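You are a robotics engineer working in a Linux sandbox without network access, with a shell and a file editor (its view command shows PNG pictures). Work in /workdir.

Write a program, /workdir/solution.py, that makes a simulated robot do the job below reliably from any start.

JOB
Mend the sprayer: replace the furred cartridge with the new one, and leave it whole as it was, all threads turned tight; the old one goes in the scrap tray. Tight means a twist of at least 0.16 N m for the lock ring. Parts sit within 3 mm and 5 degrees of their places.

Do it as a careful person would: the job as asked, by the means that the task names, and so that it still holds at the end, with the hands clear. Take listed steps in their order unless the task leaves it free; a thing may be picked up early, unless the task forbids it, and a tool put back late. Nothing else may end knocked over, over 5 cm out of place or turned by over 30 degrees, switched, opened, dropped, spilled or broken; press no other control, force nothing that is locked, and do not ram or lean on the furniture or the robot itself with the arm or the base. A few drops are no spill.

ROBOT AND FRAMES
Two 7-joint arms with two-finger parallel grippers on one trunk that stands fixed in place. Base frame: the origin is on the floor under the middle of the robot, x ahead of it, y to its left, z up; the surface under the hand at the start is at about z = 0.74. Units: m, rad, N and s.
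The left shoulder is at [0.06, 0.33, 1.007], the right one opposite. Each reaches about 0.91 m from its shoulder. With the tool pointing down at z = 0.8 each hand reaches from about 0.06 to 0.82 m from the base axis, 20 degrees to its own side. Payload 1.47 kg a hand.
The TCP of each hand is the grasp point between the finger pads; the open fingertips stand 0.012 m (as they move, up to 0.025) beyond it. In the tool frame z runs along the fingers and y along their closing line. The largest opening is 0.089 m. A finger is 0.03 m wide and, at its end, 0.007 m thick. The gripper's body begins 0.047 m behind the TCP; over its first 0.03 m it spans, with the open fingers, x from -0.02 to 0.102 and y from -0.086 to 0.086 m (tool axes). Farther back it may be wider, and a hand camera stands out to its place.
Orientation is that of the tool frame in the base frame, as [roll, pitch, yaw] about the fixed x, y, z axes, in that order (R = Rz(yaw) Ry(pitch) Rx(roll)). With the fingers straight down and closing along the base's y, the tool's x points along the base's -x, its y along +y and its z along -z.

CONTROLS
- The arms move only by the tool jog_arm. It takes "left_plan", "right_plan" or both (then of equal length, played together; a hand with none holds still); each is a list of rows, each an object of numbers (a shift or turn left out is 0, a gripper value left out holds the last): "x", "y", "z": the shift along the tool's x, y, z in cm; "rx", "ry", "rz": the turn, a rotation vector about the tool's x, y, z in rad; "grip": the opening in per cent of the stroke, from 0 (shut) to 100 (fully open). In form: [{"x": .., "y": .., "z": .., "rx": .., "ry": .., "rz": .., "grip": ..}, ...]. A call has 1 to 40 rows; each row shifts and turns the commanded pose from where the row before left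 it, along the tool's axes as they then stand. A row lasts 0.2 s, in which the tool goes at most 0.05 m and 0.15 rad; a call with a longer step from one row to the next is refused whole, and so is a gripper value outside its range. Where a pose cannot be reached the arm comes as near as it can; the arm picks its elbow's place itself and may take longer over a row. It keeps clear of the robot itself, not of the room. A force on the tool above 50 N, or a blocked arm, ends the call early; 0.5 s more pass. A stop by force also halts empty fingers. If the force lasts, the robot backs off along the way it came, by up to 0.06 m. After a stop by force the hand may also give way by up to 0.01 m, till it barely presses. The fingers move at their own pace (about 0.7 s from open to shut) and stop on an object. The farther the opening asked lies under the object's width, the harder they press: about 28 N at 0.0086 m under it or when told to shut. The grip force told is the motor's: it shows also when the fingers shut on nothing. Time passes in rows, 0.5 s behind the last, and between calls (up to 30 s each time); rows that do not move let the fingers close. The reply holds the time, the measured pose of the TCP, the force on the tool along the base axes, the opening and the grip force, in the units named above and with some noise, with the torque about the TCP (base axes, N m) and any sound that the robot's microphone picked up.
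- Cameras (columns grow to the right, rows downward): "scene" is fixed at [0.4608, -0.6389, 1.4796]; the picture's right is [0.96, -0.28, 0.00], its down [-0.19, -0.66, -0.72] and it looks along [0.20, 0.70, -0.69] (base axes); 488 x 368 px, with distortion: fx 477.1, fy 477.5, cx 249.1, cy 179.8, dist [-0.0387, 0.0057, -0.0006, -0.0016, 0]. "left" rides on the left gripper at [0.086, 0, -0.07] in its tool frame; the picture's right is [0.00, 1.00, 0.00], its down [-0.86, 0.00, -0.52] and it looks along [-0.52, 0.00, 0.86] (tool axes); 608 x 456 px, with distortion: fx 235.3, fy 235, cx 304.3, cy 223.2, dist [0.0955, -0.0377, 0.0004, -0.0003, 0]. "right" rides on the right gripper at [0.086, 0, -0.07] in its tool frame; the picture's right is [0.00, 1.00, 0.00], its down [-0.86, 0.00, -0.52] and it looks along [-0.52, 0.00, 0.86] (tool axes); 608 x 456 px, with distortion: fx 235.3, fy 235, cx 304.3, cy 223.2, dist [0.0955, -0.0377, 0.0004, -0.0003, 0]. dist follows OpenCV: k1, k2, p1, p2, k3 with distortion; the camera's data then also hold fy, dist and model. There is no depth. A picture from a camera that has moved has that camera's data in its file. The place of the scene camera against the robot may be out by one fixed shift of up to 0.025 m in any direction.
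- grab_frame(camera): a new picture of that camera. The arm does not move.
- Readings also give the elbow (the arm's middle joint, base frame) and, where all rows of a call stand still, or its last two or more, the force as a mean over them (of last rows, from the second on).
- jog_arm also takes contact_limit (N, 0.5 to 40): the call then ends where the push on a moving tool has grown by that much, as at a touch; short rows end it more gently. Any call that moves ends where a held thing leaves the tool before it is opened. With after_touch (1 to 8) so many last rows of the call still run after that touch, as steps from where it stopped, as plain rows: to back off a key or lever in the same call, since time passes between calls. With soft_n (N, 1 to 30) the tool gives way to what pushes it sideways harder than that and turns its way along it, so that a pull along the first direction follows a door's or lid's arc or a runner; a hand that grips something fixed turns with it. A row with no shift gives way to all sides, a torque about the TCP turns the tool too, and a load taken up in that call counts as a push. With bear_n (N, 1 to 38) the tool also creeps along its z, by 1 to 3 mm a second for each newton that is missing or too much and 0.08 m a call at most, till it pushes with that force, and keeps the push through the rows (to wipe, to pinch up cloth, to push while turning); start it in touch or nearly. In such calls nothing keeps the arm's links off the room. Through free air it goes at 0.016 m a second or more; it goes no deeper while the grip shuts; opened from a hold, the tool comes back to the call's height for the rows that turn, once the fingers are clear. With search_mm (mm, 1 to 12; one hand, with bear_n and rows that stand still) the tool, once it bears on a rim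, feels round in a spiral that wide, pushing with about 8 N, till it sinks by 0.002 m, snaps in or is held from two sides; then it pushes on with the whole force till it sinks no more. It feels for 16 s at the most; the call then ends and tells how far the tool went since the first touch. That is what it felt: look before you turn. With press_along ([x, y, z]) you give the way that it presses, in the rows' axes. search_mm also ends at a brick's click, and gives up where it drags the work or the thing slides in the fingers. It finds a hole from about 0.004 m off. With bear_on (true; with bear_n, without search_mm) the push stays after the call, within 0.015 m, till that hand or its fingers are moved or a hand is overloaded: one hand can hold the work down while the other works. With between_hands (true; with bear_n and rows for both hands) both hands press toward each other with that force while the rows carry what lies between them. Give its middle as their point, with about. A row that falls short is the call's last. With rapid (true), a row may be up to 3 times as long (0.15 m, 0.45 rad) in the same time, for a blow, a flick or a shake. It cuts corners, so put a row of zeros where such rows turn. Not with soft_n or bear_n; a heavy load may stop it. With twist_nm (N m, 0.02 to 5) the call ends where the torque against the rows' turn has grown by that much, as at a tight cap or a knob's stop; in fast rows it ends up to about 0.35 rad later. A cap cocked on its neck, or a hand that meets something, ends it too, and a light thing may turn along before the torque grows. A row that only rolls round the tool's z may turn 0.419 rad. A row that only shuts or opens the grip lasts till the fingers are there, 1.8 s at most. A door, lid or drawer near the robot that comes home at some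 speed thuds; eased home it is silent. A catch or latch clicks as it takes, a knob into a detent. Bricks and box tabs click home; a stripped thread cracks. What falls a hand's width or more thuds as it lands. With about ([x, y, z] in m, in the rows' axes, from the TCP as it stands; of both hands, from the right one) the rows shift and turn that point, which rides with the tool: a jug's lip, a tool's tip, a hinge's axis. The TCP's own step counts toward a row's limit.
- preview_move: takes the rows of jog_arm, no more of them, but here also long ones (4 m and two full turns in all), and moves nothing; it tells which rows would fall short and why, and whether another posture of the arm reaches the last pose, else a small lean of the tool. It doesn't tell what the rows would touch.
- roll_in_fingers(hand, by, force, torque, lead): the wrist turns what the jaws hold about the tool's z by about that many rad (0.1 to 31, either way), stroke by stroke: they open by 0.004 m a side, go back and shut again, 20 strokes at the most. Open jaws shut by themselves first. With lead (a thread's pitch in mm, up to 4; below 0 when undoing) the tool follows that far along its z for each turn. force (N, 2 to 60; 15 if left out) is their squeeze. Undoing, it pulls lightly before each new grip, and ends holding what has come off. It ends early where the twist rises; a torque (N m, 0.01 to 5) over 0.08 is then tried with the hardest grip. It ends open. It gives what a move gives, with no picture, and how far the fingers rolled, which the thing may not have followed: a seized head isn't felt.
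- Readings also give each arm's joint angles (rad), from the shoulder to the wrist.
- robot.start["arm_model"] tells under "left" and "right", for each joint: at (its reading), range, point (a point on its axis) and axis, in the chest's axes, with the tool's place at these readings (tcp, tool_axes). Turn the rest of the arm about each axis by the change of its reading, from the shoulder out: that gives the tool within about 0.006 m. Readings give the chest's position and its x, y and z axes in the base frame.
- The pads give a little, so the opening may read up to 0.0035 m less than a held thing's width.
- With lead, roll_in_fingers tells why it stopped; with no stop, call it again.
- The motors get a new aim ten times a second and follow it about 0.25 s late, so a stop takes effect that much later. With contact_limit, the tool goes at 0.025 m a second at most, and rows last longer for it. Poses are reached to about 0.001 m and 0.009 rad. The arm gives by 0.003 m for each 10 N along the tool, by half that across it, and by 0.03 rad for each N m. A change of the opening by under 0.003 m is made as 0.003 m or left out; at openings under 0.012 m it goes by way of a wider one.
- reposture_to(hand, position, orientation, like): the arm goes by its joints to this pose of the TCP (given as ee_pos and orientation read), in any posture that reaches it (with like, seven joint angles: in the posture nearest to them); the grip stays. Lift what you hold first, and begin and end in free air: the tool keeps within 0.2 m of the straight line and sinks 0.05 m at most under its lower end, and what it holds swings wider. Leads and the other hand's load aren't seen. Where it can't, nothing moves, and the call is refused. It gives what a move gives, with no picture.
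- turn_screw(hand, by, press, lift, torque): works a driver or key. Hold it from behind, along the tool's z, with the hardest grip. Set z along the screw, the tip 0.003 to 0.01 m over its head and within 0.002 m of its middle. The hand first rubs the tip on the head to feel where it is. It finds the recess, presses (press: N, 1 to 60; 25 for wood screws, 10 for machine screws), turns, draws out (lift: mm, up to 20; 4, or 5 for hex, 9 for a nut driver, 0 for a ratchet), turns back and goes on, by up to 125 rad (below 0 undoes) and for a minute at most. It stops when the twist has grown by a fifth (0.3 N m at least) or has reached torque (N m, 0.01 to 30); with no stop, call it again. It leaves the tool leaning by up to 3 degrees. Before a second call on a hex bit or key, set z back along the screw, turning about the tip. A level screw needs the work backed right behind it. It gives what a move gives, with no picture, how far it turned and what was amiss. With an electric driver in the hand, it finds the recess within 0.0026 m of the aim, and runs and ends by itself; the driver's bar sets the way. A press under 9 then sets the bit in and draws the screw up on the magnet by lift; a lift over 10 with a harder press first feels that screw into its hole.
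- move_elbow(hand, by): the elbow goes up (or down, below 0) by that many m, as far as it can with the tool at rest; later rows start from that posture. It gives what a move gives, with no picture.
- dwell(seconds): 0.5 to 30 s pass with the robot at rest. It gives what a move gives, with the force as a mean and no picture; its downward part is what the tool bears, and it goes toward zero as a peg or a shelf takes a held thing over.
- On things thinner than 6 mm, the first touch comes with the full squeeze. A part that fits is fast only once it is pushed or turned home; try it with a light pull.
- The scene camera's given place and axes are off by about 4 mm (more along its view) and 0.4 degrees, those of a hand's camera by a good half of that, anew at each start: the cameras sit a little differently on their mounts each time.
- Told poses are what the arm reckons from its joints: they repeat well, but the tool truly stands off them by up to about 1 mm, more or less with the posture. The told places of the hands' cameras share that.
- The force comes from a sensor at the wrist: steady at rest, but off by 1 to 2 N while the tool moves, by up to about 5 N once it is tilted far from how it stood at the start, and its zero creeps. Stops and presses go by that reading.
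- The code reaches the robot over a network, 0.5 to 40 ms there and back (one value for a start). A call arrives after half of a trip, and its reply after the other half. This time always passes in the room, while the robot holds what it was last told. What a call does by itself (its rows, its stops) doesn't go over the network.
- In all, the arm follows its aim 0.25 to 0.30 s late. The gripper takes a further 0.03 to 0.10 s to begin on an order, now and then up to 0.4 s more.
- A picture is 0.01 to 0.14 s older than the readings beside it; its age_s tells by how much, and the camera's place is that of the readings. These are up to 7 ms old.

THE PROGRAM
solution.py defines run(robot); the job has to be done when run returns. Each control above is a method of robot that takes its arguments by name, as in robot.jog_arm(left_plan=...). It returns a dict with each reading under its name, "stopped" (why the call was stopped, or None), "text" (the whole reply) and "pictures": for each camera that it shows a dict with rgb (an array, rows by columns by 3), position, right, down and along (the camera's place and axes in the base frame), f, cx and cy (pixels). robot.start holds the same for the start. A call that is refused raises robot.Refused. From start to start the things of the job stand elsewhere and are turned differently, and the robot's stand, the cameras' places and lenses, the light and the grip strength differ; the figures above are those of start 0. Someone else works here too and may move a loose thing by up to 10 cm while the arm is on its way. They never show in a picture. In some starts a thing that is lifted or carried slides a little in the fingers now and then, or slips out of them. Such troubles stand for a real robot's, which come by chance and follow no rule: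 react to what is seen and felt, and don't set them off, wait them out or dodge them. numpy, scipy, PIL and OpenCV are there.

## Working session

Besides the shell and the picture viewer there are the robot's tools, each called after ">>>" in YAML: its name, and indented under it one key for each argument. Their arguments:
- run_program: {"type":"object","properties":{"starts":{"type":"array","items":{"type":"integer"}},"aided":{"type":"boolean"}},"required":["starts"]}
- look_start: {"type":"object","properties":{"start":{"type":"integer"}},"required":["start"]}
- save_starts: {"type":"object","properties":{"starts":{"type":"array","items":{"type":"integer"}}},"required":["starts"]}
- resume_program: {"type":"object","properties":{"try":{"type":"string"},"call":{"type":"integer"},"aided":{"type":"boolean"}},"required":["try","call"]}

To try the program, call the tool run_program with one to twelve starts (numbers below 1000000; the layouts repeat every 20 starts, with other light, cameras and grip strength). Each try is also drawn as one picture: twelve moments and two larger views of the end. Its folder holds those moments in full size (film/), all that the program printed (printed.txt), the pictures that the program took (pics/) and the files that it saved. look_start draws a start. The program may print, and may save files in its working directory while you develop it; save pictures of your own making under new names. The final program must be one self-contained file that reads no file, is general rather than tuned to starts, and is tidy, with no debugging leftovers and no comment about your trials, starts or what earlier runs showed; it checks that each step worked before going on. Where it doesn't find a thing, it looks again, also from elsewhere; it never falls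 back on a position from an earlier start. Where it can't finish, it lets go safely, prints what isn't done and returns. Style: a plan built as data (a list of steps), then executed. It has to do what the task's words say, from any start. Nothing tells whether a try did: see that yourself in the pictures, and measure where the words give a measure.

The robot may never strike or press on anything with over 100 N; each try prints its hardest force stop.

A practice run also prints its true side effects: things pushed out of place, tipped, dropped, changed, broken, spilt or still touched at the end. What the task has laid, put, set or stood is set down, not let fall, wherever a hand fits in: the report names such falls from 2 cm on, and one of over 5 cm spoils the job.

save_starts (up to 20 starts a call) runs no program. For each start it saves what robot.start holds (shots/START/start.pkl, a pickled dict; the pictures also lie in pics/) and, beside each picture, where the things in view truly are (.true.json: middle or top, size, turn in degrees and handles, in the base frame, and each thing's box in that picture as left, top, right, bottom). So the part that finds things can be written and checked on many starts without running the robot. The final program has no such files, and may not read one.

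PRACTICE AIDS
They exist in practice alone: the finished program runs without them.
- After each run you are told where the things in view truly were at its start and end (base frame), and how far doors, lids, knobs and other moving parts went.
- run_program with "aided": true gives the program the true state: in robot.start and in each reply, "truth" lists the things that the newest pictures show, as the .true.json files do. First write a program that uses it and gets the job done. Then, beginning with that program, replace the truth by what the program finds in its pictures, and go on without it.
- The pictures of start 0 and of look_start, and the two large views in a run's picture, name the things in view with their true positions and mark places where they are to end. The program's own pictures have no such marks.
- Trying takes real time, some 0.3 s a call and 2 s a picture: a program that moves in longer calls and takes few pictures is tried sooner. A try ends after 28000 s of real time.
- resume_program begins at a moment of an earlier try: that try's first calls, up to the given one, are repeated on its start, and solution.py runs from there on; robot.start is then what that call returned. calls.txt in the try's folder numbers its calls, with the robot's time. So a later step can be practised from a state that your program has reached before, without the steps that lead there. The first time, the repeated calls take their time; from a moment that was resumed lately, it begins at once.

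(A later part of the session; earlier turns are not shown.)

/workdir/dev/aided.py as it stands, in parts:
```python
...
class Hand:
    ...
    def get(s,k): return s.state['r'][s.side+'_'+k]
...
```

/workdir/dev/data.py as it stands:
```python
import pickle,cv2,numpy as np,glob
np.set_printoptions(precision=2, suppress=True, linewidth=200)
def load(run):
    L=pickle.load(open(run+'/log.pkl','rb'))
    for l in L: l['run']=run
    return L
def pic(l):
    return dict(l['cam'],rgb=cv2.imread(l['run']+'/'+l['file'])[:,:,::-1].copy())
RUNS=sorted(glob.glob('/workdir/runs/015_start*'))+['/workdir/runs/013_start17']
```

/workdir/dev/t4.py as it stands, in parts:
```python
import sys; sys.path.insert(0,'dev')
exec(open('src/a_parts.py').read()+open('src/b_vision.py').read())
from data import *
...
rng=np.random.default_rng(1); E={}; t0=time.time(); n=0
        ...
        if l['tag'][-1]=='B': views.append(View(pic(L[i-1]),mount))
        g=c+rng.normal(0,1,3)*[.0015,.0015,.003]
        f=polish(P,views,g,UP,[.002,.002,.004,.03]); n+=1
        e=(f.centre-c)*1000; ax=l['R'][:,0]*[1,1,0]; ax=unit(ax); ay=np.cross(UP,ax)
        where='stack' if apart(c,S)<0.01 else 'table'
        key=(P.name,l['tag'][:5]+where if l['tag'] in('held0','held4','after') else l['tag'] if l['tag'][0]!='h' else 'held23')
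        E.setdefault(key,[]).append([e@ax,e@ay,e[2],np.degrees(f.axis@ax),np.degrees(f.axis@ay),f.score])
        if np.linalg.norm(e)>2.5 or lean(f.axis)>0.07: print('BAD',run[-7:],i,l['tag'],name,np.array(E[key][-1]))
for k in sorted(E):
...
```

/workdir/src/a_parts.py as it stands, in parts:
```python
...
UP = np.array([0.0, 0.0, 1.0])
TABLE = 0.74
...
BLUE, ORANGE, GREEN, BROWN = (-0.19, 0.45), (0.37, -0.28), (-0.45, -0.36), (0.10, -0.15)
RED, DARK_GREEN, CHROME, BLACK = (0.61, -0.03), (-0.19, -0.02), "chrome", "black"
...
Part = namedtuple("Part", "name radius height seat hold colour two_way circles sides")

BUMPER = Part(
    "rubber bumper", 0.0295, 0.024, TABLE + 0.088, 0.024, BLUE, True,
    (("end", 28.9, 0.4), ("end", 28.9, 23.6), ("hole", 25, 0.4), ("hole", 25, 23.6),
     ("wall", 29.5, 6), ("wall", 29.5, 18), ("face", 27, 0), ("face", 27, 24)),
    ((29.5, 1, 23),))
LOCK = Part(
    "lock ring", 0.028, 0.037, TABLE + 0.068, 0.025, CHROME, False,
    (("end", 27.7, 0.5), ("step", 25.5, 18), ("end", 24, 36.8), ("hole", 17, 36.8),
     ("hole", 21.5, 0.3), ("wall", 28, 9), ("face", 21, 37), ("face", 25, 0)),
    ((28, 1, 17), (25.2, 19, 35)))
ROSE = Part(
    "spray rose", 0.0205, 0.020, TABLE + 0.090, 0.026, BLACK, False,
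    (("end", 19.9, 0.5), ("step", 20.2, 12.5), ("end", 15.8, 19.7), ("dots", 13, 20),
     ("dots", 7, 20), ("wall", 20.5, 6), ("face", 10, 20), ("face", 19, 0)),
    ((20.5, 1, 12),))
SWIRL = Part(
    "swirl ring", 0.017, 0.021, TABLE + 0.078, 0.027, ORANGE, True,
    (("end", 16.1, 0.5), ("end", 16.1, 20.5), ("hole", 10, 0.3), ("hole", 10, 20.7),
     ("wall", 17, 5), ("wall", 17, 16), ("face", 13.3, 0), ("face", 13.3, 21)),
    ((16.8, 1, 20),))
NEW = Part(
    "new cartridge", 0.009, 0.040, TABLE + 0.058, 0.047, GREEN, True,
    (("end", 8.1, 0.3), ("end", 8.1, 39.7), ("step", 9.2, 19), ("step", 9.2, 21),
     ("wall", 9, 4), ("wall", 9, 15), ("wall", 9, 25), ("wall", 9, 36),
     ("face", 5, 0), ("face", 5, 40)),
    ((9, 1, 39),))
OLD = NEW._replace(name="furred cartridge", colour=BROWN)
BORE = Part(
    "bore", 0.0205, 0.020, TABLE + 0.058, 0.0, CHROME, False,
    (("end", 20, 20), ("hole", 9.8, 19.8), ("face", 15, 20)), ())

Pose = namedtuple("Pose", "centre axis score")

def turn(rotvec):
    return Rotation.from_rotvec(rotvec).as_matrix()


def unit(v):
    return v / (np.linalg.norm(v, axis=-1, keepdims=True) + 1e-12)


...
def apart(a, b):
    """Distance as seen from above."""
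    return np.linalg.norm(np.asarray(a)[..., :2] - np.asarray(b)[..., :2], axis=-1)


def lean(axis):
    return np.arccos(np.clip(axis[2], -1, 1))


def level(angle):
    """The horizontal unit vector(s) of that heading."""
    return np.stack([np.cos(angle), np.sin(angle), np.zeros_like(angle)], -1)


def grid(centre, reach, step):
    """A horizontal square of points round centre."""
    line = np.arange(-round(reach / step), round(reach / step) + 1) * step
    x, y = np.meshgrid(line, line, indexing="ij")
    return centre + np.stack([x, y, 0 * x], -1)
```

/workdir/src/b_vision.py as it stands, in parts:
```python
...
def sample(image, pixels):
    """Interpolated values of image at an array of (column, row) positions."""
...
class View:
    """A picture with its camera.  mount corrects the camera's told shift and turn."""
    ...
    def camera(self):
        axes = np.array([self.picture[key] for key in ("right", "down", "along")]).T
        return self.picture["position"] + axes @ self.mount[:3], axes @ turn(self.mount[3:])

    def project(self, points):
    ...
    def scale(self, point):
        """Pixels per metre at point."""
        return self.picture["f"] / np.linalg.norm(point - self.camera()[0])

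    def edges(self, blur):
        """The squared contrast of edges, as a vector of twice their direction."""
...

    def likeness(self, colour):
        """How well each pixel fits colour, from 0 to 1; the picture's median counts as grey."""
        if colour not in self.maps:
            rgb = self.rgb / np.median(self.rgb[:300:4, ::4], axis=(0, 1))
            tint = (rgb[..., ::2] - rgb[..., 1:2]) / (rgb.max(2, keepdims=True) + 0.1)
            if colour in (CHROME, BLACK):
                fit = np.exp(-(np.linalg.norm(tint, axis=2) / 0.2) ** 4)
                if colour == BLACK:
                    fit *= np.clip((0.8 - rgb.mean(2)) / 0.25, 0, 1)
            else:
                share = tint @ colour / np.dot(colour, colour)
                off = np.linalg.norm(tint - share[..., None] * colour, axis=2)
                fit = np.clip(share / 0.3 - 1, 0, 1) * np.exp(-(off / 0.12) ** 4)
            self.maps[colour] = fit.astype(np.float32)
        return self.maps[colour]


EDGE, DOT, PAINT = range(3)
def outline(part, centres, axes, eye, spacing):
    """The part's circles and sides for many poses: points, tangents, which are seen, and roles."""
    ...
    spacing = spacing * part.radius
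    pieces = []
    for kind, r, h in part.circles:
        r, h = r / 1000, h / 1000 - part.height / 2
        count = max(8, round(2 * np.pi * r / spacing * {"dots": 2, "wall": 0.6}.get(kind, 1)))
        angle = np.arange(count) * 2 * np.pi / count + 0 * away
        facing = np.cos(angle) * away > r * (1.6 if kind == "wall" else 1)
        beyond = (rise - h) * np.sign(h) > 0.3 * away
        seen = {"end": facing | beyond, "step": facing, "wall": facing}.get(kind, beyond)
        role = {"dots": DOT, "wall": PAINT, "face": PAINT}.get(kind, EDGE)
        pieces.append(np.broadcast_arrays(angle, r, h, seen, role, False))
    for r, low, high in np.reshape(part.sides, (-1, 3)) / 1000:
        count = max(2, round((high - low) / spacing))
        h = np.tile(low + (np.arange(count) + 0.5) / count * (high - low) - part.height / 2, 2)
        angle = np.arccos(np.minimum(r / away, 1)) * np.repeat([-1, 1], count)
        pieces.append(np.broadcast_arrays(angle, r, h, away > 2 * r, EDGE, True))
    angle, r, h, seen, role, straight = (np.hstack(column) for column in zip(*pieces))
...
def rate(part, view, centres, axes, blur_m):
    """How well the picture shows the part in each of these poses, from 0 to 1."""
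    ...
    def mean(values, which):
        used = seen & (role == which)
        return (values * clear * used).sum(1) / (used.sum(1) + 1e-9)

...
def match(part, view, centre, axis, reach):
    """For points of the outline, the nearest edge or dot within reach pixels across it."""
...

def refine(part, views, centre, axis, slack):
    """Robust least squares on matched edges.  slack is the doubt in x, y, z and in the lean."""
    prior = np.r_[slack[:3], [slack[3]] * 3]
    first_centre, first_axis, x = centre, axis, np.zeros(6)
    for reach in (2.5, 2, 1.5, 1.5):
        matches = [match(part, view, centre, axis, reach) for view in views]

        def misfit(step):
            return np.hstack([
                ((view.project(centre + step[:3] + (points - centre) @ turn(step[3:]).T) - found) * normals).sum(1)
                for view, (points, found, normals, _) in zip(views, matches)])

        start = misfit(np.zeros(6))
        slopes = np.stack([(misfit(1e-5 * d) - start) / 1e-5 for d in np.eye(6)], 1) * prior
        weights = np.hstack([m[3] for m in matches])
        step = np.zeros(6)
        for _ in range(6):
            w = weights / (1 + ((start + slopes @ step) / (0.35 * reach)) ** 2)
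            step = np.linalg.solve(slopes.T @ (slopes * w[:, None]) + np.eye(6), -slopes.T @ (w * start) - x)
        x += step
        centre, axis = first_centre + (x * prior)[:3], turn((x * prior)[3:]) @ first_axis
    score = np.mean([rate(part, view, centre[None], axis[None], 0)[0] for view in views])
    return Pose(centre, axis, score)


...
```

```bash
cd /workdir && python3 - <<'E'
s=open('src/a_parts.py').read()
a=s.index('BUMPER = Part('); b=s.index('Pose = namedtuple')
s=s[:a]+'''BUMPER = Part(
    "rubber bumper", 0.0295, 0.024, TABLE + 0.088, 0.024, BLUE, True,
    (("rim", 29.2, 0.3), ("rim", 29.2, 23.7), ("hole", 25, 0.4), ("hole", 25, 23.6),
     ("wall", 29.5, 6), ("wall", 29.5, 18), ("face", 27, 0), ("face", 27, 24)),
    ((29.5, 1, 23),))
LOCK = Part(
    "lock ring", 0.028, 0.037, TABLE + 0.068, 0.025, CHROME, False,
    (("end", 27.6, 0.5), ("step", 26, 18), ("end", 23.5, 37), ("hole", 16.9, 36.9),
     ("hole", 21.5, 0.3), ("wall", 28, 9), ("face", 21, 37), ("face", 25, 0)),
    ((28, 1, 17), (24.5, 19, 35)))
ROSE = Part(
    "spray rose", 0.0205, 0.020, TABLE + 0.090, 0.026, BLACK, False,
    (("end", 20.05, 0.5), ("end", 15.95, 19.5), ("dots", 11.4, 20.8), ("dots", 5.9, 20.8),
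     ("wall", 20.5, 6), ("face", 8.6, 20), ("face", 19, 0)),
    ((20.2, 1, 12),))
SWIRL = Part(
    "swirl ring", 0.017, 0.021, TABLE + 0.078, 0.027, ORANGE, True,
    (("rim", 16.4, 0.6), ("rim", 16.1, 20.3), ("hole", 10.2, 0), ("hole", 10.2, 21),
     ("wall", 17, 5), ("wall", 17, 16), ("face", 13.3, 0), ("face", 13.3, 21)),
    ((16.9, 1, 20),))
NEW = Part(
    "new cartridge", 0.009, 0.040, TABLE + 0.058, 0.047, GREEN, True,
    (("rim", 8.3, 0.8), ("rim", 8.6, 39.3), ("step", 9.2, 19.2), ("step", 9.6, 21.5),
     ("wall", 9, 4), ("wall", 9, 15), ("wall", 9, 25), ("wall", 9, 36),
     ("face", 5, 0), ("face", 5, 40)),
    ((8.9, 1, 39),))
OLD = NEW._replace(name="furred cartridge", colour=BROWN)
BORE = Part(
    "bore", 0.0205, 0.020, TABLE + 0.058, 0.0, CHROME, False,
    (("end", 19.9, 19.8), ("hole", 9.7, 18.7), ("face", 15, 20)), ())

'''+s[b:]
open('src/a_parts.py','w').write(s)
s=open('src/b_vision.py').read()
s=s.replace('''seen = {"end": facing | beyond, "step": facing, "wall": facing}.get(kind, beyond)''','''seen = {"end": facing | beyond, "rim": facing ^ beyond, "step": facing, "wall": facing}.get(kind, beyond)''')
open('src/b_vision.py','w').write(s)
s=open('dev/t4.py').read()
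s=s.replace("if np.linalg.norm(e)>2.5 or lean(f.axis)>0.07:","if np.linalg.norm(e)>5 or lean(f.axis)>0.12:")
s=s.replace("""key=(P.name,l['tag'][:5]+where if l['tag'] in('held0','held4','after') else l['tag'] if l['tag'][0]!='h' else 'held23')""","""key=(P.name,l['tag'][:5]+where if l['tag'] in('after',) else 'AB' if l['tag'][0]!='h' else 'held')""")
open('dev/t4.py','w').write(s)
E
OMP_NUM_THREADS=1 python3 dev/t4.py 0 2
```

```text
BAD _start1 41 held3 swirl ring [-5.91  0.43 -4.82  3.47  0.75  0.69]
BAD _start1 62 after new cartridge [ 3.97 -0.23  4.    1.71 -0.2   0.65]
BAD _start1 70 held4 swirl ring [ 4.69 -1.25  2.96 -3.64  1.67  0.77]
BAD _start1 71 after swirl ring [ 4.27  0.36  4.1  -4.93 -1.15  0.81]
BAD start11 41 held3 swirl ring [-4.44  0.94 -5.92 -4.25 -2.24  0.71]
BAD start11 42 held4 swirl ring [-3.76  0.89 -6.23 -4.19 -3.95  0.72]
BAD start11 66 held0 swirl ring [-4.3   0.24 -6.06 -4.5  -1.32  0.69]
BAD start13 57 held0 new cartridge [-3.23  0.61 -6.28  1.75 -0.14  0.62]
BAD start13 88 held4 lock ring [-3.04  0.85 -4.1  -3.39  0.22  0.63]
BAD start13 89 after lock ring [-3.83 -1.33 -8.89  0.87  0.93  0.6 ]
BAD _start4 45 stackB furred cartridge [ 0.43 -0.11  5.14  2.48  0.14  0.64]
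BAD _start4 52 after furred cartridge [-4.88  0.58 -4.44  4.99 -3.05  0.55]
BAD _start4 62 after new cartridge [ 4.26  0.73  4.84  2.16 -3.8   0.65]
BAD _start4 66 held0 swirl ring [-4.94  0.41 -3.75  3.53 -2.27  0.67]
BAD _start4 89 after lock ring [ -5.73   1.52 -12.55   0.82  -2.38   0.61]
BAD _start6 38 held0 swirl ring [ 0.36 -1.67 -2.23 -5.85  5.01  0.71]
BAD _start6 57 held0 new cartridge [-4.59  1.19 -7.17  1.06 -0.27  0.55]
BAD _start8 66 held0 swirl ring [-3.35  1.22 -4.99 -2.79 -1.08  0.7 ]
BAD _start8 87 held3 lock ring [-3.6  -0.52 -5.02 -3.28  0.67  0.66]
BAD start17 38 held0 swirl ring [ 4.88 -1.39  3.84 -1.48  0.1   0.68]
BAD start17 62 after new cartridge [ 3.59  0.2   3.94  0.37 -1.41  0.62]
BAD start17 70 held4 swirl ring [ 4.57 -1.45  3.31 -0.8  -1.2   0.73]
bore              AB          7 med [ 1.87  0.54  2.28  0.08 -1.99  0.75] sd [1.28 0.19 1.65 2.32 1.67] min 0.63
furred cartridge  AB          1 med [ 0.43 -0.11  5.14  2.48  0.14  0.64] sd [0. 0. 0. 0. 0.] min 0.64
furred cartridge  aftertable  1 med [-4.88  0.58 -4.44  4.99 -3.05  0.55] sd [0. 0. 0. 0. 0.] min 0.55
furred cartridge  held        4 med [-0.11 -0.08 -0.79  1.14 -0.22  0.57] sd [1.27 0.36 1.68 1.9  1.62] min 0.53
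lock ring         AB          14 med [ 0.13  0.09  1.07  0.8  -0.17  0.73] sd [0.55 0.38 1.05 1.53 1.68] min 0.68
lock ring         afterstack  7 med [-0.52  0.05 -0.63  0.82  0.04  0.64] sd [2.14 0.91 5.14 1.39 1.71] min 0.60
lock ring         aftertable  7 med [-0.28  0.56 -0.27  2.9  -3.33  0.73] sd [1.44 0.43 1.14 1.85 2.18] min 0.69
lock ring         held        56 med [-0.32 -0.03 -0.14  0.19  0.07  0.75] sd [0.92 0.37 1.35 1.19 0.39] min 0.56
new cartridge     AB          7 med [ 0.35 -0.18 -0.26 -0.73 -0.43  0.74] sd [0.38 0.38 0.21 0.85 0.58] min 0.69
new cartridge     afterstack  7 med [ 2.97  0.2   2.97  1.71 -1.73  0.65] sd [0.91 0.45 1.33 1.15 1.54] min 0.62
new cartridge     held        28 med [-0.12 -0.15 -0.4   0.52 -0.05  0.68] sd [1.43 0.43 1.95 2.42 0.87] min 0.49
rubber bumper     AB          14 med [ 0.11  0.04  0.09 -0.01  0.15  0.93] sd [0.28 0.35 0.32 0.22 0.54] min 0.90
rubber bumper     afterstack  7 med [-0.39  0.55 -0.83 -0.08 -0.13  0.66] sd [0.35 0.48 0.32 0.17 0.64] min 0.63
rubber bumper     aftertable  7 med [ 0.22 -0.39 -0.2  -0.2   0.46  0.94] sd [0.33 0.41 0.18 0.17 0.18] min 0.90
rubber bumper     held        56 med [-0.15  0.03 -0.24  0.4   0.02  0.81] sd [0.44 0.48 0.57 0.45 0.54] min 0.55
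spray rose        AB          14 med [0.4  0.05 0.05 0.05 0.27 0.75] sd [0.46 0.39 0.43 0.93 0.93] min 0.72
spray rose        afterstack  7 med [ 0.01 -0.16 -0.26 -0.35 -0.51  0.81] sd [0.14 0.34 0.28 0.22 0.67] min 0.78
spray rose        aftertable  7 med [ 0.39  0.29  0.01 -0.46  0.04  0.82] sd [0.36 0.41 0.37 0.27 0.62] min 0.80
spray rose        held        56 med [ 0.32 -0.02  0.06  0.1   0.01  0.73] sd [0.37 0.36 0.39 0.83 0.53] min 0.61
swirl ring        AB          14 med [-0.49 -0.07 -0.06 -1.37  1.    0.87] sd [0.33 0.4  0.54 1.11 0.71] min 0.83
swirl ring        afterstack  7 med [-0.11  0.13 -0.31 -0.38  1.16  0.85] sd [1.81 0.37 1.71 1.78 1.56] min 0.81
swirl ring        aftertable  7 med [-0.08  0.09  0.63 -0.59  1.47  0.84] sd [0.36 0.41 0.14 0.74 0.19] min 0.82
swirl ring        held        56 med [-0.57  0.07 -0.26  0.85 -0.85  0.78] sd [1.83 0.61 1.9  1.92 1.69] min 0.67
0.5558256011484833
```

```bash
cd /workdir && python3 - <<'E'
s=open('src/b_vision.py').read()
a=s.index('def refine('); 
s=s[:a]+'''def refine(part, views, centre, axis, slack, x=np.zeros(6)):
    """Robust least squares on matched edges.

    slack is the doubt in the guess along x, y, z and in its lean; x is where to begin, in slacks.
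    """
    prior = np.r_[slack[:3], [slack[3]] * 3]

    def posed(x):
        return centre + (x * prior)[:3], turn((x * prior)[3:]) @ axis

    for reach in (2.5, 2, 1.5, 1.5):
        middle = posed(x)[0]
        matches = [match(part, view, *posed(x), reach) for view in views]

        def misfit(step):
            shift, spin = middle + step[:3], turn(step[3:])
            return np.hstack([((view.project(shift + (points - middle) @ spin.T) - found) * normals).sum(1)
                              for view, (points, found, normals, _) in zip(views, matches)])

        start = misfit(np.zeros(6))
        slopes = np.stack([(misfit(1e-5 * d) - start) / 1e-5 for d in np.eye(6)], 1) * prior
        weights = 0.3 * np.hstack([m[3] for m in matches])
        step = np.zeros(6)
        for _ in range(6):
            w = weights / (1 + ((start + slopes @ step) / (0.35 * reach)) ** 2)
            step = np.linalg.solve(slopes.T @ (slopes * w[:, None]) + np.eye(6), -slopes.T @ (w * start) - x)
        x = x + step
    middle, direction = posed(x)
    return Pose(middle, direction, np.mean([rate(part, view, middle[None], direction[None], 0) for view in views]))


def polish(part, views, centre, axis, slack):
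    """The best pose near a guess: a narrowing random search, then the edge fit."""
    random = np.random.default_rng(0)
    prior = np.r_[slack[:3], [slack[3]] * 3]
    x, spread = np.zeros(6), np.ones(6)
    for blur_m in (0.0012, 0.001, 0.0008, 0.0005, 0.0003):
        trials = x + spread * random.standard_normal((400, 6))
        trials[0] = x
        centres, axes = centre + (trials * prior)[:, :3], turn((trials * prior)[:, 3:]) @ axis
        scores = np.mean([rate(part, view, centres, axes, blur_m) for view in views], 0)
        best = trials[np.argsort(0.006 * (trials ** 2).sum(1) - scores)[:12]]
        x, spread = best[0], 0.7 * best.std(0) + 0.2 * spread
    return refine(part, views, centre, axis, slack, x)

'''
open('src/b_vision.py','w').write(s)
s=open('dev/t4.py').read()
s=s.replace("""        g=c+rng.normal(0,1,3)*[.0015,.0015,.003]
        f=polish(P,views,g,UP,[.002,.002,.004,.03]); n+=1""","""        if len(views)==2: g=c+rng.normal(0,1,3)*[.0015,.0015,.002]; sl=[.002,.002,.003,.03]
        elif l['tag']=='bore': g=c+rng.normal(0,1,3)*[.001,.001,0]; sl=[.001,.001,.0002,.005]
        else: g=c+rng.normal(0,1,3)*[.0003,.0003,.003]; sl=[.0005,.0005,.004,.02]
        f=polish(P,views,g,UP,sl); n+=1""")
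s=s.replace("else 'AB' if l['tag'][0]!='h'","else 'AB'+where if l['tag'][0]!='h'").replace("np.linalg.norm(e)>5","np.linalg.norm(e)>3")
open('dev/t4.py','w').write(s)
E
cat > dev/draw.py <<'E'
def overlay(part,view,centre,axis,size=75,sc=3,text=''):
    pts,t,seen,role=outline(part,centre[None],axis[None],view.camera()[0],0.2)
    px=view.project(pts[0]); c=view.project(centre); o=np.round(c-size).astype(int)
    im=np.pad(view.picture['rgb'][:,:,::-1],((300,300),(300,300),(0,0)))[o[1]+300:o[1]+300+2*size,o[0]+300:o[0]+300+2*size]
    im=cv2.resize(np.clip((im/255.)**0.75*280,0,255).astype('uint8'),None,fx=sc,fy=sc,interpolation=cv2.INTER_CUBIC)
    for p,s,r in zip(px,seen[0],role):
        if s and r!=PAINT: cv2.circle(im,tuple(np.round((p-o+0.5)*sc-0.5).astype(int).tolist()),1,(0,0,255),-1)
    cv2.putText(im,text,(3,14),0,0.5,(0,255,255),1)
    return im
def tile(T,cols,out='/workdir/pics/v.png'):
    T=list(T)
    while len(T)%cols: T.append(T[0]*0)
    cv2.imwrite(out,np.vstack([np.hstack(T[k:k+cols]) for k in range(0,len(T),cols)]))
E
OMP_NUM_THREADS=1 python3 dev/t4.py 0 2
```

```text
BAD _start4 45 stackB furred cartridge [-0.81 -0.22 -3.97  0.01 -0.53  0.63]
bore              ABstack     7 med [ 0.19  0.35 -0.   -0.01  0.    0.75] sd [0.4  0.09 0.02 0.01 0.01] min 0.64
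furred cartridge  ABstack     1 med [-0.81 -0.22 -3.97  0.01 -0.53  0.63] sd [0. 0. 0. 0. 0.] min 0.63
furred cartridge  aftertable  1 med [ 0.33  0.01 -0.01 -0.1  -0.5   0.49] sd [0. 0. 0. 0. 0.] min 0.49
furred cartridge  held        4 med [ 0.02 -0.19 -0.5  -0.26 -0.27  0.58] sd [0.09 0.19 0.19 0.1  0.29] min 0.53
lock ring         ABstack     7 med [0.23 0.06 1.44 0.42 0.15 0.72] sd [0.24 0.13 0.56 0.27 0.21] min 0.67
lock ring         ABtable     7 med [ 0.28  0.07  0.12 -0.12 -0.11  0.71] sd [0.55 0.33 0.84 0.4  0.63] min 0.71
lock ring         afterstack  7 med [-0.03  0.01  0.21  0.04 -0.07  0.6 ] sd [0.21 0.2  0.68 0.27 0.41] min 0.57
lock ring         aftertable  7 med [-0.06  0.09  0.15 -0.19  0.1   0.76] sd [0.18 0.26 0.62 0.24 0.36] min 0.71
lock ring         held        56 med [-0.13 -0.07  0.05  0.11  0.04  0.74] sd [0.22 0.27 0.45 0.16 0.25] min 0.57
new cartridge     ABtable     7 med [-0.17 -0.25 -0.4  -0.71 -0.3   0.75] sd [0.33 0.33 0.82 0.58 0.27] min 0.73
new cartridge     afterstack  7 med [ 0.3  -0.24 -1.02 -0.38 -0.24  0.64] sd [0.2  0.14 0.32 0.12 0.28] min 0.62
new cartridge     held        28 med [ 0.06 -0.13 -0.38 -0.15 -0.05  0.66] sd [0.27 0.29 0.52 0.19 0.29] min 0.47
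rubber bumper     ABstack     7 med [ 0.12  0.06  0.37 -0.02  0.03  0.93] sd [0.07 0.12 0.11 0.1  0.29] min 0.90
rubber bumper     ABtable     7 med [ 0.09 -0.23 -0.32 -0.06  0.16  0.93] sd [0.41 0.44 0.22 0.22 0.15] min 0.90
rubber bumper     afterstack  7 med [-0.24  0.41 -0.6  -0.1   0.12  0.65] sd [0.31 0.34 0.42 0.15 0.06] min 0.63
rubber bumper     aftertable  7 med [ 0.16 -0.22 -0.15 -0.05  0.19  0.94] sd [0.17 0.33 0.35 0.17 0.09] min 0.90
rubber bumper     held        56 med [-0.   -0.01 -0.09  0.31  0.01  0.81] sd [0.25 0.33 0.44 0.32 0.24] min 0.65
spray rose        ABstack     7 med [ 0.35 -0.17 -0.02  0.13  0.14  0.75] sd [0.31 0.33 0.31 0.15 0.29] min 0.72
spray rose        ABtable     7 med [0.44 0.31 0.05 0.06 0.11 0.74] sd [0.51 0.42 0.52 0.07 0.36] min 0.72
spray rose        afterstack  7 med [ 0.09 -0.05 -0.18  0.08  0.02  0.79] sd [0.21 0.36 0.43 0.13 0.08] min 0.76
spray rose        aftertable  7 med [ 0.29  0.3  -0.14 -0.02  0.01  0.82] sd [0.21 0.31 0.37 0.07 0.11] min 0.78
spray rose        held        56 med [ 0.13 -0.02 -0.15  0.36 -0.11  0.73] sd [0.23 0.32 0.38 0.19 0.25] min 0.58
swirl ring        ABstack     7 med [-0.35  0.09 -0.11 -0.83  0.11  0.87] sd [0.44 0.34 0.62 0.26 0.36] min 0.82
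swirl ring        ABtable     7 med [-0.37 -0.09  0.26 -0.15  0.22  0.86] sd [0.38 0.41 0.36 0.41 0.21] min 0.84
swirl ring        afterstack  7 med [ 0.01  0.18  0.01 -0.09 -0.    0.85] sd [0.37 0.23 0.55 0.08 0.1 ] min 0.80
swirl ring        aftertable  7 med [ 0.1   0.13  0.73 -0.08  0.11  0.84] sd [0.27 0.24 0.52 0.11 0.1 ] min 0.81
swirl ring        held        56 med [-0.02  0.11  0.16  0.14 -0.08  0.78] sd [0.25 0.33 0.42 0.13 0.2 ] min 0.69
0.6919849736001485
```

```bash
cd /workdir && python3 - <<'E'
s=open('src/b_vision.py').read()
s=s.replace('''                if colour == BLACK:
                    fit *= np.clip((0.8 - rgb.mean(2)) / 0.25, 0, 1)
''','''                light = rgb.mean(2)
                fit *= np.clip((0.8 - light if colour == BLACK else light - 0.2) / 0.25, 0, 1)
''')
s=s.replace('''    def likeness(self, colour):''','''    def busy(self):
        """The contrast of edges of any direction, from 0 to 1."""
        return np.tanh(np.sqrt(np.linalg.norm(self.edges(1.0), axis=2)) / 0.08)

    def at(self, image, points):
        """The values of image where it shows these points; 0 where they are hidden."""
        return sample(image * self.clear, self.project(points))

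    def likeness(self, colour):''')
s+='''
def rests(part, directions):
    """The ways in which a part may rest on the table, as (height of its middle, axis)."""
    floor = TABLE + 0.002
    standing = [(floor + part.height / 2, axis) for axis in ([UP] if part.two_way else [UP, -UP])]
    angles = np.arange(0, np.pi if part.two_way else 2 * np.pi, np.pi / directions)
    return standing + [(floor + part.radius, axis) for axis in level(angles)]


def detect(part, views, spot, reach, ways):
    """The best pose of a part round spot, given ways as (height of its middle, axis)."""
    found = []
    for height, axis in ways:
        centres = grid(at(spot, height), reach, 0.003).reshape(-1, 3)
        axes = np.broadcast_to(axis, centres.shape)
        scores = np.mean([rate(part, view, centres, axes, 0.0016) for view in views], 0)
        found.append(Pose(centres[scores.argmax()], axis, scores.max()))
    found.sort(key=lambda pose: -pose.score)
    poses = [polish(part, views, pose.centre, pose.axis, (0.002, 0.002, 0.003, slack))
             for pose in found[:4] for slack in (0.01, 0.15)]
    # A pose that leans has to explain the pictures clearly better than one that doesn't.
    return max(zip(poses, [0.02, 0] * 4), key=lambda entry: entry[0].score + entry[1])[0]


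def likely_spots(part, views, spots, ways, count):
    """The spots where pictures from afar look most like the part, best first."""
    maps = np.zeros((len(views) + 1, len(spots)))
    for view, scores in zip(views, maps):
        size = 0.7 * part.radius * view.scale(at(spots.mean(0), TABLE))
        hint = cv2.GaussianBlur(view.likeness(part.colour) * view.busy() * view.clear, (0, 0), size)
        chosen = np.argsort(-view.at(hint, spots + UP * ways[0][0]))[:2000]
        for height, axis in ways:
            centres = spots[chosen] + UP * height
            rated = rate(part, view, centres, np.broadcast_to(axis, centres.shape), 0.002)
            scores[chosen] = np.maximum(scores[chosen], rated)
    scores = np.sort(maps, 0)[-2:].mean(0)
    for _ in range(count):
        best = scores.argmax()
        if scores[best] < 0.12:
            return
        yield spots[best]
        scores[apart(spots, spots[best]) < 0.035] = 0


def patch(views, colour, centre, reach):
    """The points of the largest patch of that colour at centre's height."""
    points = grid(centre, reach, 0.004)
    mask = np.max([view.at(view.likeness(colour), points) for view in views], 0) > 0.5
    count, labels = cv2.connectedComponents(cv2.dilate(mask.astype(np.uint8), np.ones((5, 5))))
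    sizes = np.bincount(labels[mask], minlength=count)
    return points[mask & (labels == sizes.argmax())]


def rectangle(points):
    """The corners of the smallest rectangle round points, seen from above."""
    return cv2.boxPoints(cv2.minAreaRect(points[:, :2].astype(np.float32) * 1000)).astype(float) / 1000


def clutter(views, spots, radius):
    """How far from bare the table is within radius of each spot of a grid with 5 mm steps."""
    bare = np.max([view.at(1 - view.busy(), spots) for view in views], 0)
    disc = cv2.getStructuringElement(cv2.MORPH_ELLIPSE, (2 * round(radius / 0.005) + 1,) * 2)
    return cv2.dilate(cv2.blur(1 - bare, (3, 3)), disc)

'''
open('src/b_vision.py','w').write(s)
E
cat > src/c_hand.py <<'E'

# ------------------------------------------------------------------------------------ moving

DOWN = np.diag([-1.0, 1.0, -1.0])
STROKE = 0.0887           # the fingers' full opening
HIGH = TABLE + 0.15       # an empty hand travels and looks at this height
MAX_ROLL = 2.7            # the wrist's range to either side, with a reserve
MAX_TILT = 1.05           # tilted further, the wrist comes too near the table
MIN_TILT = -0.52          # tilted further the other way, the camera does

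# What a hand holds: the part, its middle and axis in the tool's frame, and the grip's width.
Load = namedtuple("Load", "part centre axis width")


class Trouble(Exception):
    """Something went amiss that a new look and another try may put right."""


class GiveUp(Exception):
    """The job can't be finished."""


def wrap(angle):
    return (angle + np.pi) % (2 * np.pi) - np.pi


def orientation(heading, tilt):
    """Fingers down and the camera toward heading; tilt swings the fingers that way too."""
    return turn(UP * (heading + np.pi)) @ turn([0, tilt, 0]) @ DOWN


def finger_length(opening):
    """How far the fingertips stand beyond the TCP."""
    return np.interp(opening, [0.02, 0.034, 0.048, 0.059, STROKE], [0.025, 0.0245, 0.0228, 0.0215, 0.012])


def finger_points(opening, side):
    """The corners of one finger and its linkage in the tool's frame."""
    half, tip = opening / 2, finger_length(opening)
    rows = ((tip, half), (tip, half + 0.008), (0, half + 0.015), (-0.02, half), (-0.025, half + 0.035))
    return np.array([(x, side * y, z) for z, y in rows for x in (-0.015, 0, 0.015)])


def hand_points(opening, load=None):
    """Points on the underside of the gripper, and of what it holds, in the tool's frame."""
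    body = [(x, y, -0.047) for x in np.linspace(-0.02, 0.102, 7) for y in np.linspace(-0.086, 0.086, 9)]
    circle = level(np.arange(12) * np.pi / 6)
    points = [finger_points(opening, -1), finger_points(opening, 1), body]
    points += [0.05 * circle - UP * back for back in (0.1, 0.15, 0.2)]
    if load:
        rim = load.part.radius * unit(np.cross(load.axis, circle + [0.01, 0.01, 0.3]))
        points += [load.centre + end * load.part.height * load.axis + rim for end in (-0.5, 0.5)]
    return np.vstack(points)


class Hand:
    """One arm: its readings, the pose that it was last told, its camera and its load."""

    def __init__(self, robot, side):
        self.robot, self.side = robot, side
        model = robot.start["arm_model"][side]
        self.shoulder = np.add(robot.start["chest position"], model["point"][0])
        self.roll_sign = -np.sign(np.dot(model["axis"][6], model["tool_axes"][2]))
        self.mount = np.zeros(6)
        self.load = None
        self.read(robot.start)
        self.aim = self.position, self.rotation

    def read(self, reply):
        def reading(name):
            return np.array(reply[f"{self.side}_{name}"], float)

        self.position = reading("ee_pos")
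        self.rotation = Rotation.from_euler("xyz", reading("orientation")).as_matrix()
        self.width = float(reading("width"))
        self.twist = reading("ft_torque")[2]
        self.roll = self.roll_sign * reading("joint angles")[6]

    def heading(self, point):
        return np.arctan2(point[1] - self.shoulder[1], point[0] - self.shoulder[0])

    def stance(self, point, tilt=0.0, roll=0.0):
        """The orientation at point with the camera on the far side, where the wrist is at ease."""
        return orientation(self.heading(point), tilt) @ turn(-UP * roll)

    def reaches(self, point, rotation):
        """Whether the wrist's joint stays within the arm's length of the shoulder."""
        wrist = rotation.T @ (point - self.shoulder) - 0.247 * UP
        return 0.25 < np.hypot(np.hypot(wrist[0], wrist[1]) - 0.076, wrist[2]) < 0.634

    def tilt_for(self, point):
        """The least tilt with which the hand gets to point, or infinity."""
        return next((tilt for tilt in np.arange(8) * 0.1 if self.reaches(point, self.stance(point, tilt))), np.inf)

    def jog(self, rows, **options):
        reply = self.robot.jog_arm(**{self.side + "_plan": rows}, **options)
        self.read(reply)
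        return reply

    def line(self, point, rotation, step):
        """Poses from the present aim to this one, turning the way that the wrist's range allows."""
        start, first = self.aim
        yaw = np.arctan2(rotation[1, 1], rotation[0, 1]) - np.arctan2(first[1, 1], first[0, 1])
        roll = self.roll - self.heading(point) + self.heading(start)
        yaw = wrap(roll + yaw) - roll
        rest = Rotation.from_matrix(first.T @ turn(-UP * yaw) @ rotation).as_rotvec()
        count = max(1, np.linalg.norm(point - start) / step, (abs(yaw) + np.linalg.norm(rest)) / 0.14)
        return [(start + (point - start) * t, turn(UP * yaw * t) @ first @ turn(rest * t))
                for t in np.linspace(0, 1, int(np.ceil(count)) + 1)]

    def follow(self, poses, **options):
        """Play poses that begin at the present aim.  Tells whether a touch or a twist stopped them."""
        rows = []
        for (a, before), (b, after) in zip(poses, poses[1:]):
            step = [*(100 * before.T @ (b - a)), *Rotation.from_matrix(before.T @ after).as_rotvec()]
            rows.append(dict(zip(("x", "y", "z", "rx", "ry", "rz"), map(float, step))))
        for i in range(0, len(rows), 40):
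            reply = self.jog(rows[i:i + 40], **options)
            short = "out of reach" in reply["text"]
            if reply["stopped"] or short:
                break
        point, rotation = poses[-1]
        if reply["stopped"] or short:
            self.aim = self.position, self.rotation
        elif options:
            self.aim = point, rotation
        else:
            # The rows are relative, so the measured pose keeps the reckoned aim from drifting.
            miss = self.position - point
            twist = Rotation.from_matrix(self.rotation @ rotation.T).as_rotvec()
            self.aim = (point + miss * (1 if np.linalg.norm(miss) > 0.002 else 0.3),
                        turn(twist * (1 if np.linalg.norm(twist) > 0.012 else 0.2)) @ rotation)
        if self.load and self.width < 0.5 * self.load.width:
            part, self.load = self.load.part, None
            raise Trouble(f"the {part.name} slipped out of the fingers")
        if short or (reply["stopped"] and not options):
            raise Trouble(f"the {self.side} hand didn't get there: {reply['stopped'] or 'out of reach'}")
        return bool(reply["stopped"])

    def move(self, point, rotation=None, step=0.035):
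        self.follow(self.line(point, self.aim[1] if rotation is None else rotation, step))

    def settle(self, point, rotation=None):
        """Move, and make good what is left over."""
        rotation = self.aim[1] if rotation is None else rotation
        for _ in range(3):
            self.move(point, rotation, 0.02)
            if np.linalg.norm(self.position - point) < 0.0007:
                return

    def feel(self, height, force):
        """Go slowly up or down to height.  Tells whether something resisted with that force."""
        point, rotation = self.aim
        return self.follow(self.line(at(point, height), rotation, 0.003), contact_limit=force)

    def rise(self, height=HIGH):
        if self.aim[0][2] < height - 0.003:
            self.move(at(self.aim[0], height), step=0.025)

    def travel(self, point, rotation):
        """Go to a pose over the top of everything."""
        self.rise()
        if point[2] < HIGH:
            self.move(at(point, HIGH), rotation)
        self.move(point, rotation)

    def rest(self):
        point = at(self.shoulder + [0.3, 0.08 * np.sign(self.shoulder[1]), 0], TABLE + 0.26)
        self.travel(point, self.stance(point))

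    def grip(self, opening):
        self.jog([{"grip": float(np.clip(100 * opening / STROKE, 0, 100))}])

    def release(self, opening):
        self.load = None
        self.grip(opening)
        if np.linalg.norm(self.position - self.aim[0]) > 0.002:
            self.aim = self.position, self.rotation

    def look(self):
        """A new picture, in which the fingers and the gripper's body are marked as hiding the view."""
        view = View(self.robot.grab_frame(camera=self.side)["pictures"][self.side], self.mount)
        if not self.load:
            body = np.array([(x, y, -0.047) for x in (-0.02, 0.045) for y in (-0.086, 0.086)])
            for solid in (finger_points(self.width, -1), finger_points(self.width, 1), body):
                pixels = view.project(self.position + solid @ self.rotation.T)
                pixels = np.vstack([pixels, [[pixels[-1, 0], len(view.clear)], [pixels[-3, 0], len(view.clear)]]])
                cv2.fillConvexPoly(view.clear, cv2.convexHull(pixels.astype(np.int32)), 0)
            view.clear = cv2.erode(view.clear, np.ones((9, 9)))
        return view

    def look_twice(self, spot):
        """Two views of spot: from straight above it, then with the fingers over it."""
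        tilt = min(self.tilt_for(at(spot, HIGH)), 0.7)
        rotation = self.stance(spot, tilt)
        if self.width < 0.075:
            self.rise()
            self.grip(STROKE)
        views = []
        for back in (0.075, 0.0):
            self.travel(at(spot - back * level(self.heading(spot)), HIGH), rotation)
            views.append(self.look())
        return views

    def held_pose(self):
        return self.position + self.rotation @ self.load.centre, self.rotation @ self.load.axis

    def check_load(self, slack):
        """Measure where the part sits in the fingers, and tell how sure that is."""
        pose = polish(self.load.part, [self.look()], *self.held_pose(), slack)
        self.load = self.load._replace(centre=self.rotation.T @ (pose.centre - self.position),
                                       axis=self.rotation.T @ pose.axis)
        return pose.score

E
cat > src/d_job.py <<'E'

# ----------------------------------------------------------------------------------- the job

STACK = (NEW, SWIRL, ROSE, LOCK, BUMPER)     # the head, from the inside out
SURE = 0.5                                   # the least score of a part that counts as seen
PITCH, THREAD = 0.002, 0.005                 # the lock ring's thread: pitch and length
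TIGHT = 0.25                                 # N m; the job asks for 0.16 at least
# Where a hand looks over the table from: ahead of its shoulder, inward of it, and its tilt.
LOOKOUTS = ((0.40, 0.20, 0.6), (0.26, 0.20, 0.35), (0.42, -0.06, 0.5))

Grip = namedtuple("Grip", "hand point rotation tilt opening squeeze width")


def standing(part, axis):
    return lean(axis) < 0.5 or (part.two_way and lean(-axis) < 0.5)


def slant(part, axis):
    """The tilt of the hand that would stand a part upright, given its axis in the tool's frame."""
    angle = np.arctan2(axis[0], -axis[2])
    return (angle + 1.0) % np.pi - 1.0 if part.two_way else (angle + 1.0) % (2 * np.pi) - 1.0


def resting_tilt(part, angle):
    """The tilt at which to let go of a part held at that slant, and how the part then rests.

    That is 0 for upright (a squat part drops onto its foot from a good way off), 1 for on its
    side and 2 for upside down.
    """
    if MIN_TILT - 0.1 < angle < MAX_TILT + 0.6 * np.arctan2(2 * part.radius, part.height):
        return min(angle, MAX_TILT), 0
    for quarters in (1, 2, 3):
        tilt = wrap(angle - quarters * np.pi / 2)
        if MIN_TILT - 0.1 < tilt < MAX_TILT + 0.2:
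            return min(tilt, MAX_TILT), 2 - quarters % 2
    return wrap(angle + np.pi / 2), 1


class Job:
    """What is known of the scene, and the steps of the plan."""

    def __init__(self, robot):
        self.hands = [Hand(robot, "left"), Hand(robot, "right")]
        self.hand = None          # the hand that is out over the table
        self.worker = None        # the hand that works on the head, fingers straight down
        self.axis = {}            # the head's axis as each hand reckons it
        self.head = None
        self.places = {}          # where each part was last seen
        self.fitted = [OLD, SWIRL, ROSE, LOCK, BUMPER]
        self.overview = []
        self.plate = self.tray = None
        self.blocked = []         # spots where a finger or a part came down on something

    # Looking

    def use(self, hand):
        if self.hand not in (None, hand):
            self.hand.rest()
        self.hand = hand
        return hand

    def nearest_hand(self, spot):
        """The hand that is best placed to look at spot."""
        return min(self.hands, key=lambda hand: hand.tilt_for(at(spot, HIGH)) - 0.25 * (hand is self.hand))

    def look_over(self, lookouts):
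        views = []
        for hand in sorted(self.hands, key=lambda hand: hand is not self.hand):
            self.use(hand).rise()
            hand.grip(0.0)
            for ahead, inward, tilt in lookouts:
                point = at(hand.shoulder + [ahead, -inward * np.sign(hand.shoulder[1]), 0], TABLE + 0.3)
                hand.travel(point, hand.stance(point, tilt))
                views.append(hand.look())
            hand.grip(STROKE)
        return views

    def table(self):
        """The spots of the table that a hand can get to."""
        spots = grid(np.array([0.55, 0.0, 0.0]), 0.7, 0.005).reshape(-1, 3)
        near = np.min([apart(spots, hand.shoulder) for hand in self.hands], 0) < 0.8
        return spots[near & (spots[:, 0] > 0.2) & (spots[:, 0] < (0.9 if self.head is None else self.head[0] + 0.19))]

    def inspect(self, part, spot, hand=None):
        """Look closely at spot.  The part's pose if it is there, else None."""
        hand = self.use(hand or self.nearest_hand(spot))
        views = hand.look_twice(spot)
        seated = part.seat + part.height / 2
        if apart(spot, self.head) < 0.04:
            axis = self.axis[hand]
            pose = polish(part, views, at(axis, seated + 0.001), UP, (0.0007, 0.0007, 0.004, 0.02))
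            if pose.score < SURE + 0.1:
                askew = detect(part, views, axis, 0.012, [(seated + up, UP) for up in np.arange(1, 9) * 0.005])
                pose = askew if askew.score > pose.score + 0.05 else pose
        else:
            pose = detect(part, views, spot, 0.03, rests(part, 12))
        if pose.score < SURE:
            return None
        if part.two_way and pose.axis[2] < 0:
            pose = pose._replace(axis=-pose.axis)
        self.places[part] = pose.centre
        return pose

    def find(self, part, hand=None):
        """The part's pose: where it was, else wherever a search of the table turns it up."""
        pose = self.inspect(part, self.places[part], hand) if part in self.places else None
        if pose:
            return pose
        self.places.pop(part, None)
        views = []
        for lookouts in (LOOKOUTS[:1], LOOKOUTS[1:]):
            views += self.look_over(lookouts)
            for spot in likely_spots(part, views, self.table(), rests(part, 4), 3 * len(lookouts)):
                pose = self.inspect(part, spot)
                if pose:
                    return pose
        pose = self.inspect(part, self.head)
        if not pose:
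            raise GiveUp(f"the {part.name} is nowhere to be seen")
        return pose

    def find_tray(self):
        """The middle of the scrap tray, from a look straight down on it."""
        for lookouts in ((), LOOKOUTS[:1], LOOKOUTS):
            if lookouts:
                red = patch(self.look_over(lookouts), RED, at(self.head, TABLE + 0.02), 0.55)
                self.tray = rectangle(red) if len(red) > 150 else None
            if self.tray is not None:
                spot = at(self.tray.mean(0), HIGH)
                views = self.use(self.nearest_hand(spot)).look_twice(spot)
                red = patch(views[:1], RED, at(spot, TABLE + 0.028), 0.2)
                if len(red) > 400:
                    self.tray = rectangle(red)
                    return at(self.tray.mean(0), TABLE)
        raise GiveUp("the scrap tray is nowhere to be seen")

    def on_head(self, pose):
        return apart(pose.centre, self.head) < 0.03 and pose.centre[2] > TABLE + 0.06

    def proud(self, part, pose):
        """How far the part stands over its seat; infinite unless it sits straight on the head."""
        straight = apart(pose.centre, self.axis[self.hand]) < 0.003 and lean(pose.axis) < 0.08
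        return pose.centre[2] - part.height / 2 - part.seat if straight and self.on_head(pose) else np.inf

    # Room to move

    def top(self):
        """The height of the head as it now stands."""
        return max(part.seat + part.height for part in self.fitted + [BORE])

    def obstacles(self, but):
        """What stands on the table, as columns: x, y, radius and height."""
        columns = [(*self.head[:2], 0.03, self.top())]
        for corners, height in ((self.plate, TABLE + 0.055), (self.tray, TABLE + 0.03)):
            if corners is not None:
                columns += [(*(a + (b - a) * t), 0.005, height)
                            for a, b in zip(corners, np.roll(corners, 1, 0)) for t in np.arange(16) / 16]
        columns += [(*place[:2], max(part.radius, part.height / 2), place[2] + max(part.radius, part.height / 2))
                    for part, place in self.places.items() if part is not but]
        return np.array(columns + [(*spot[:2], 0.004, TABLE + 0.02) for spot in self.blocked])

    @staticmethod
    def headroom(points, columns, margin):
        """The least height of points over the columns that they come within margin of."""
        over = apart(points[:, None], columns) < columns[:, 2] + margin
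        return np.where(over, points[:, 2:] - columns[:, 3], 1.0).min()

    def free_spot(self, hand, tilt, within):
        """A bare spot near the head where the hand can set down its load, and the orientation there."""
        part = hand.load.part
        spots = grid(at(self.head, TABLE), 0.4, 0.005)
        cost = apart(spots, self.head) + clutter(self.overview, spots, 0.05 + 0.03 * (abs(tilt) > 0.4))
        cost += (apart(spots, hand.shoulder) > within) + (spots[..., 0] > self.head[0] + 0.02)
        spots, columns = spots.reshape(-1, 3), self.obstacles(part)
        points = hand_points(min(hand.width + 0.025, STROKE), hand.load)
        for spot in spots[np.argsort(cost.ravel())[:4000:3]]:
            rotation = hand.stance(spot, tilt)
            placed = points @ rotation.T
            point = spot - at(rotation @ hand.load.centre, placed[:, 2].min())
            if (np.all(apart(spot, columns) > columns[:, 2] + 0.055)
                    and self.headroom(point + placed, columns, 0.012) > 0.005
                    and all(arm.reaches(at(point, z), arm.stance(point, angle))
                            for arm, angle in ((hand, tilt), (self.worker, 0)) for z in (point[2], HIGH))):
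                return spot, rotation
        raise GiveUp(f"there is no room to set down the {part.name}")

    # Handling

    def grips(self, hand, part, pose, goal):
        """The ways for this hand to take the part, with their costs; toward goal if there is one."""
        upright, on_head = standing(part, pose.axis), self.on_head(pose)
        on_side = abs(pose.axis[2]) < 0.7
        by_wall = part is BUMPER and not on_head and not on_side
        width = 0.009 if by_wall else 2 * part.radius
        opening = 0.024 if by_wall else min(width + 0.022, STROKE)
        outward, columns = hand.heading(pose.centre), self.obstacles(part)
        along = np.arctan2(pose.axis[1], pose.axis[0])
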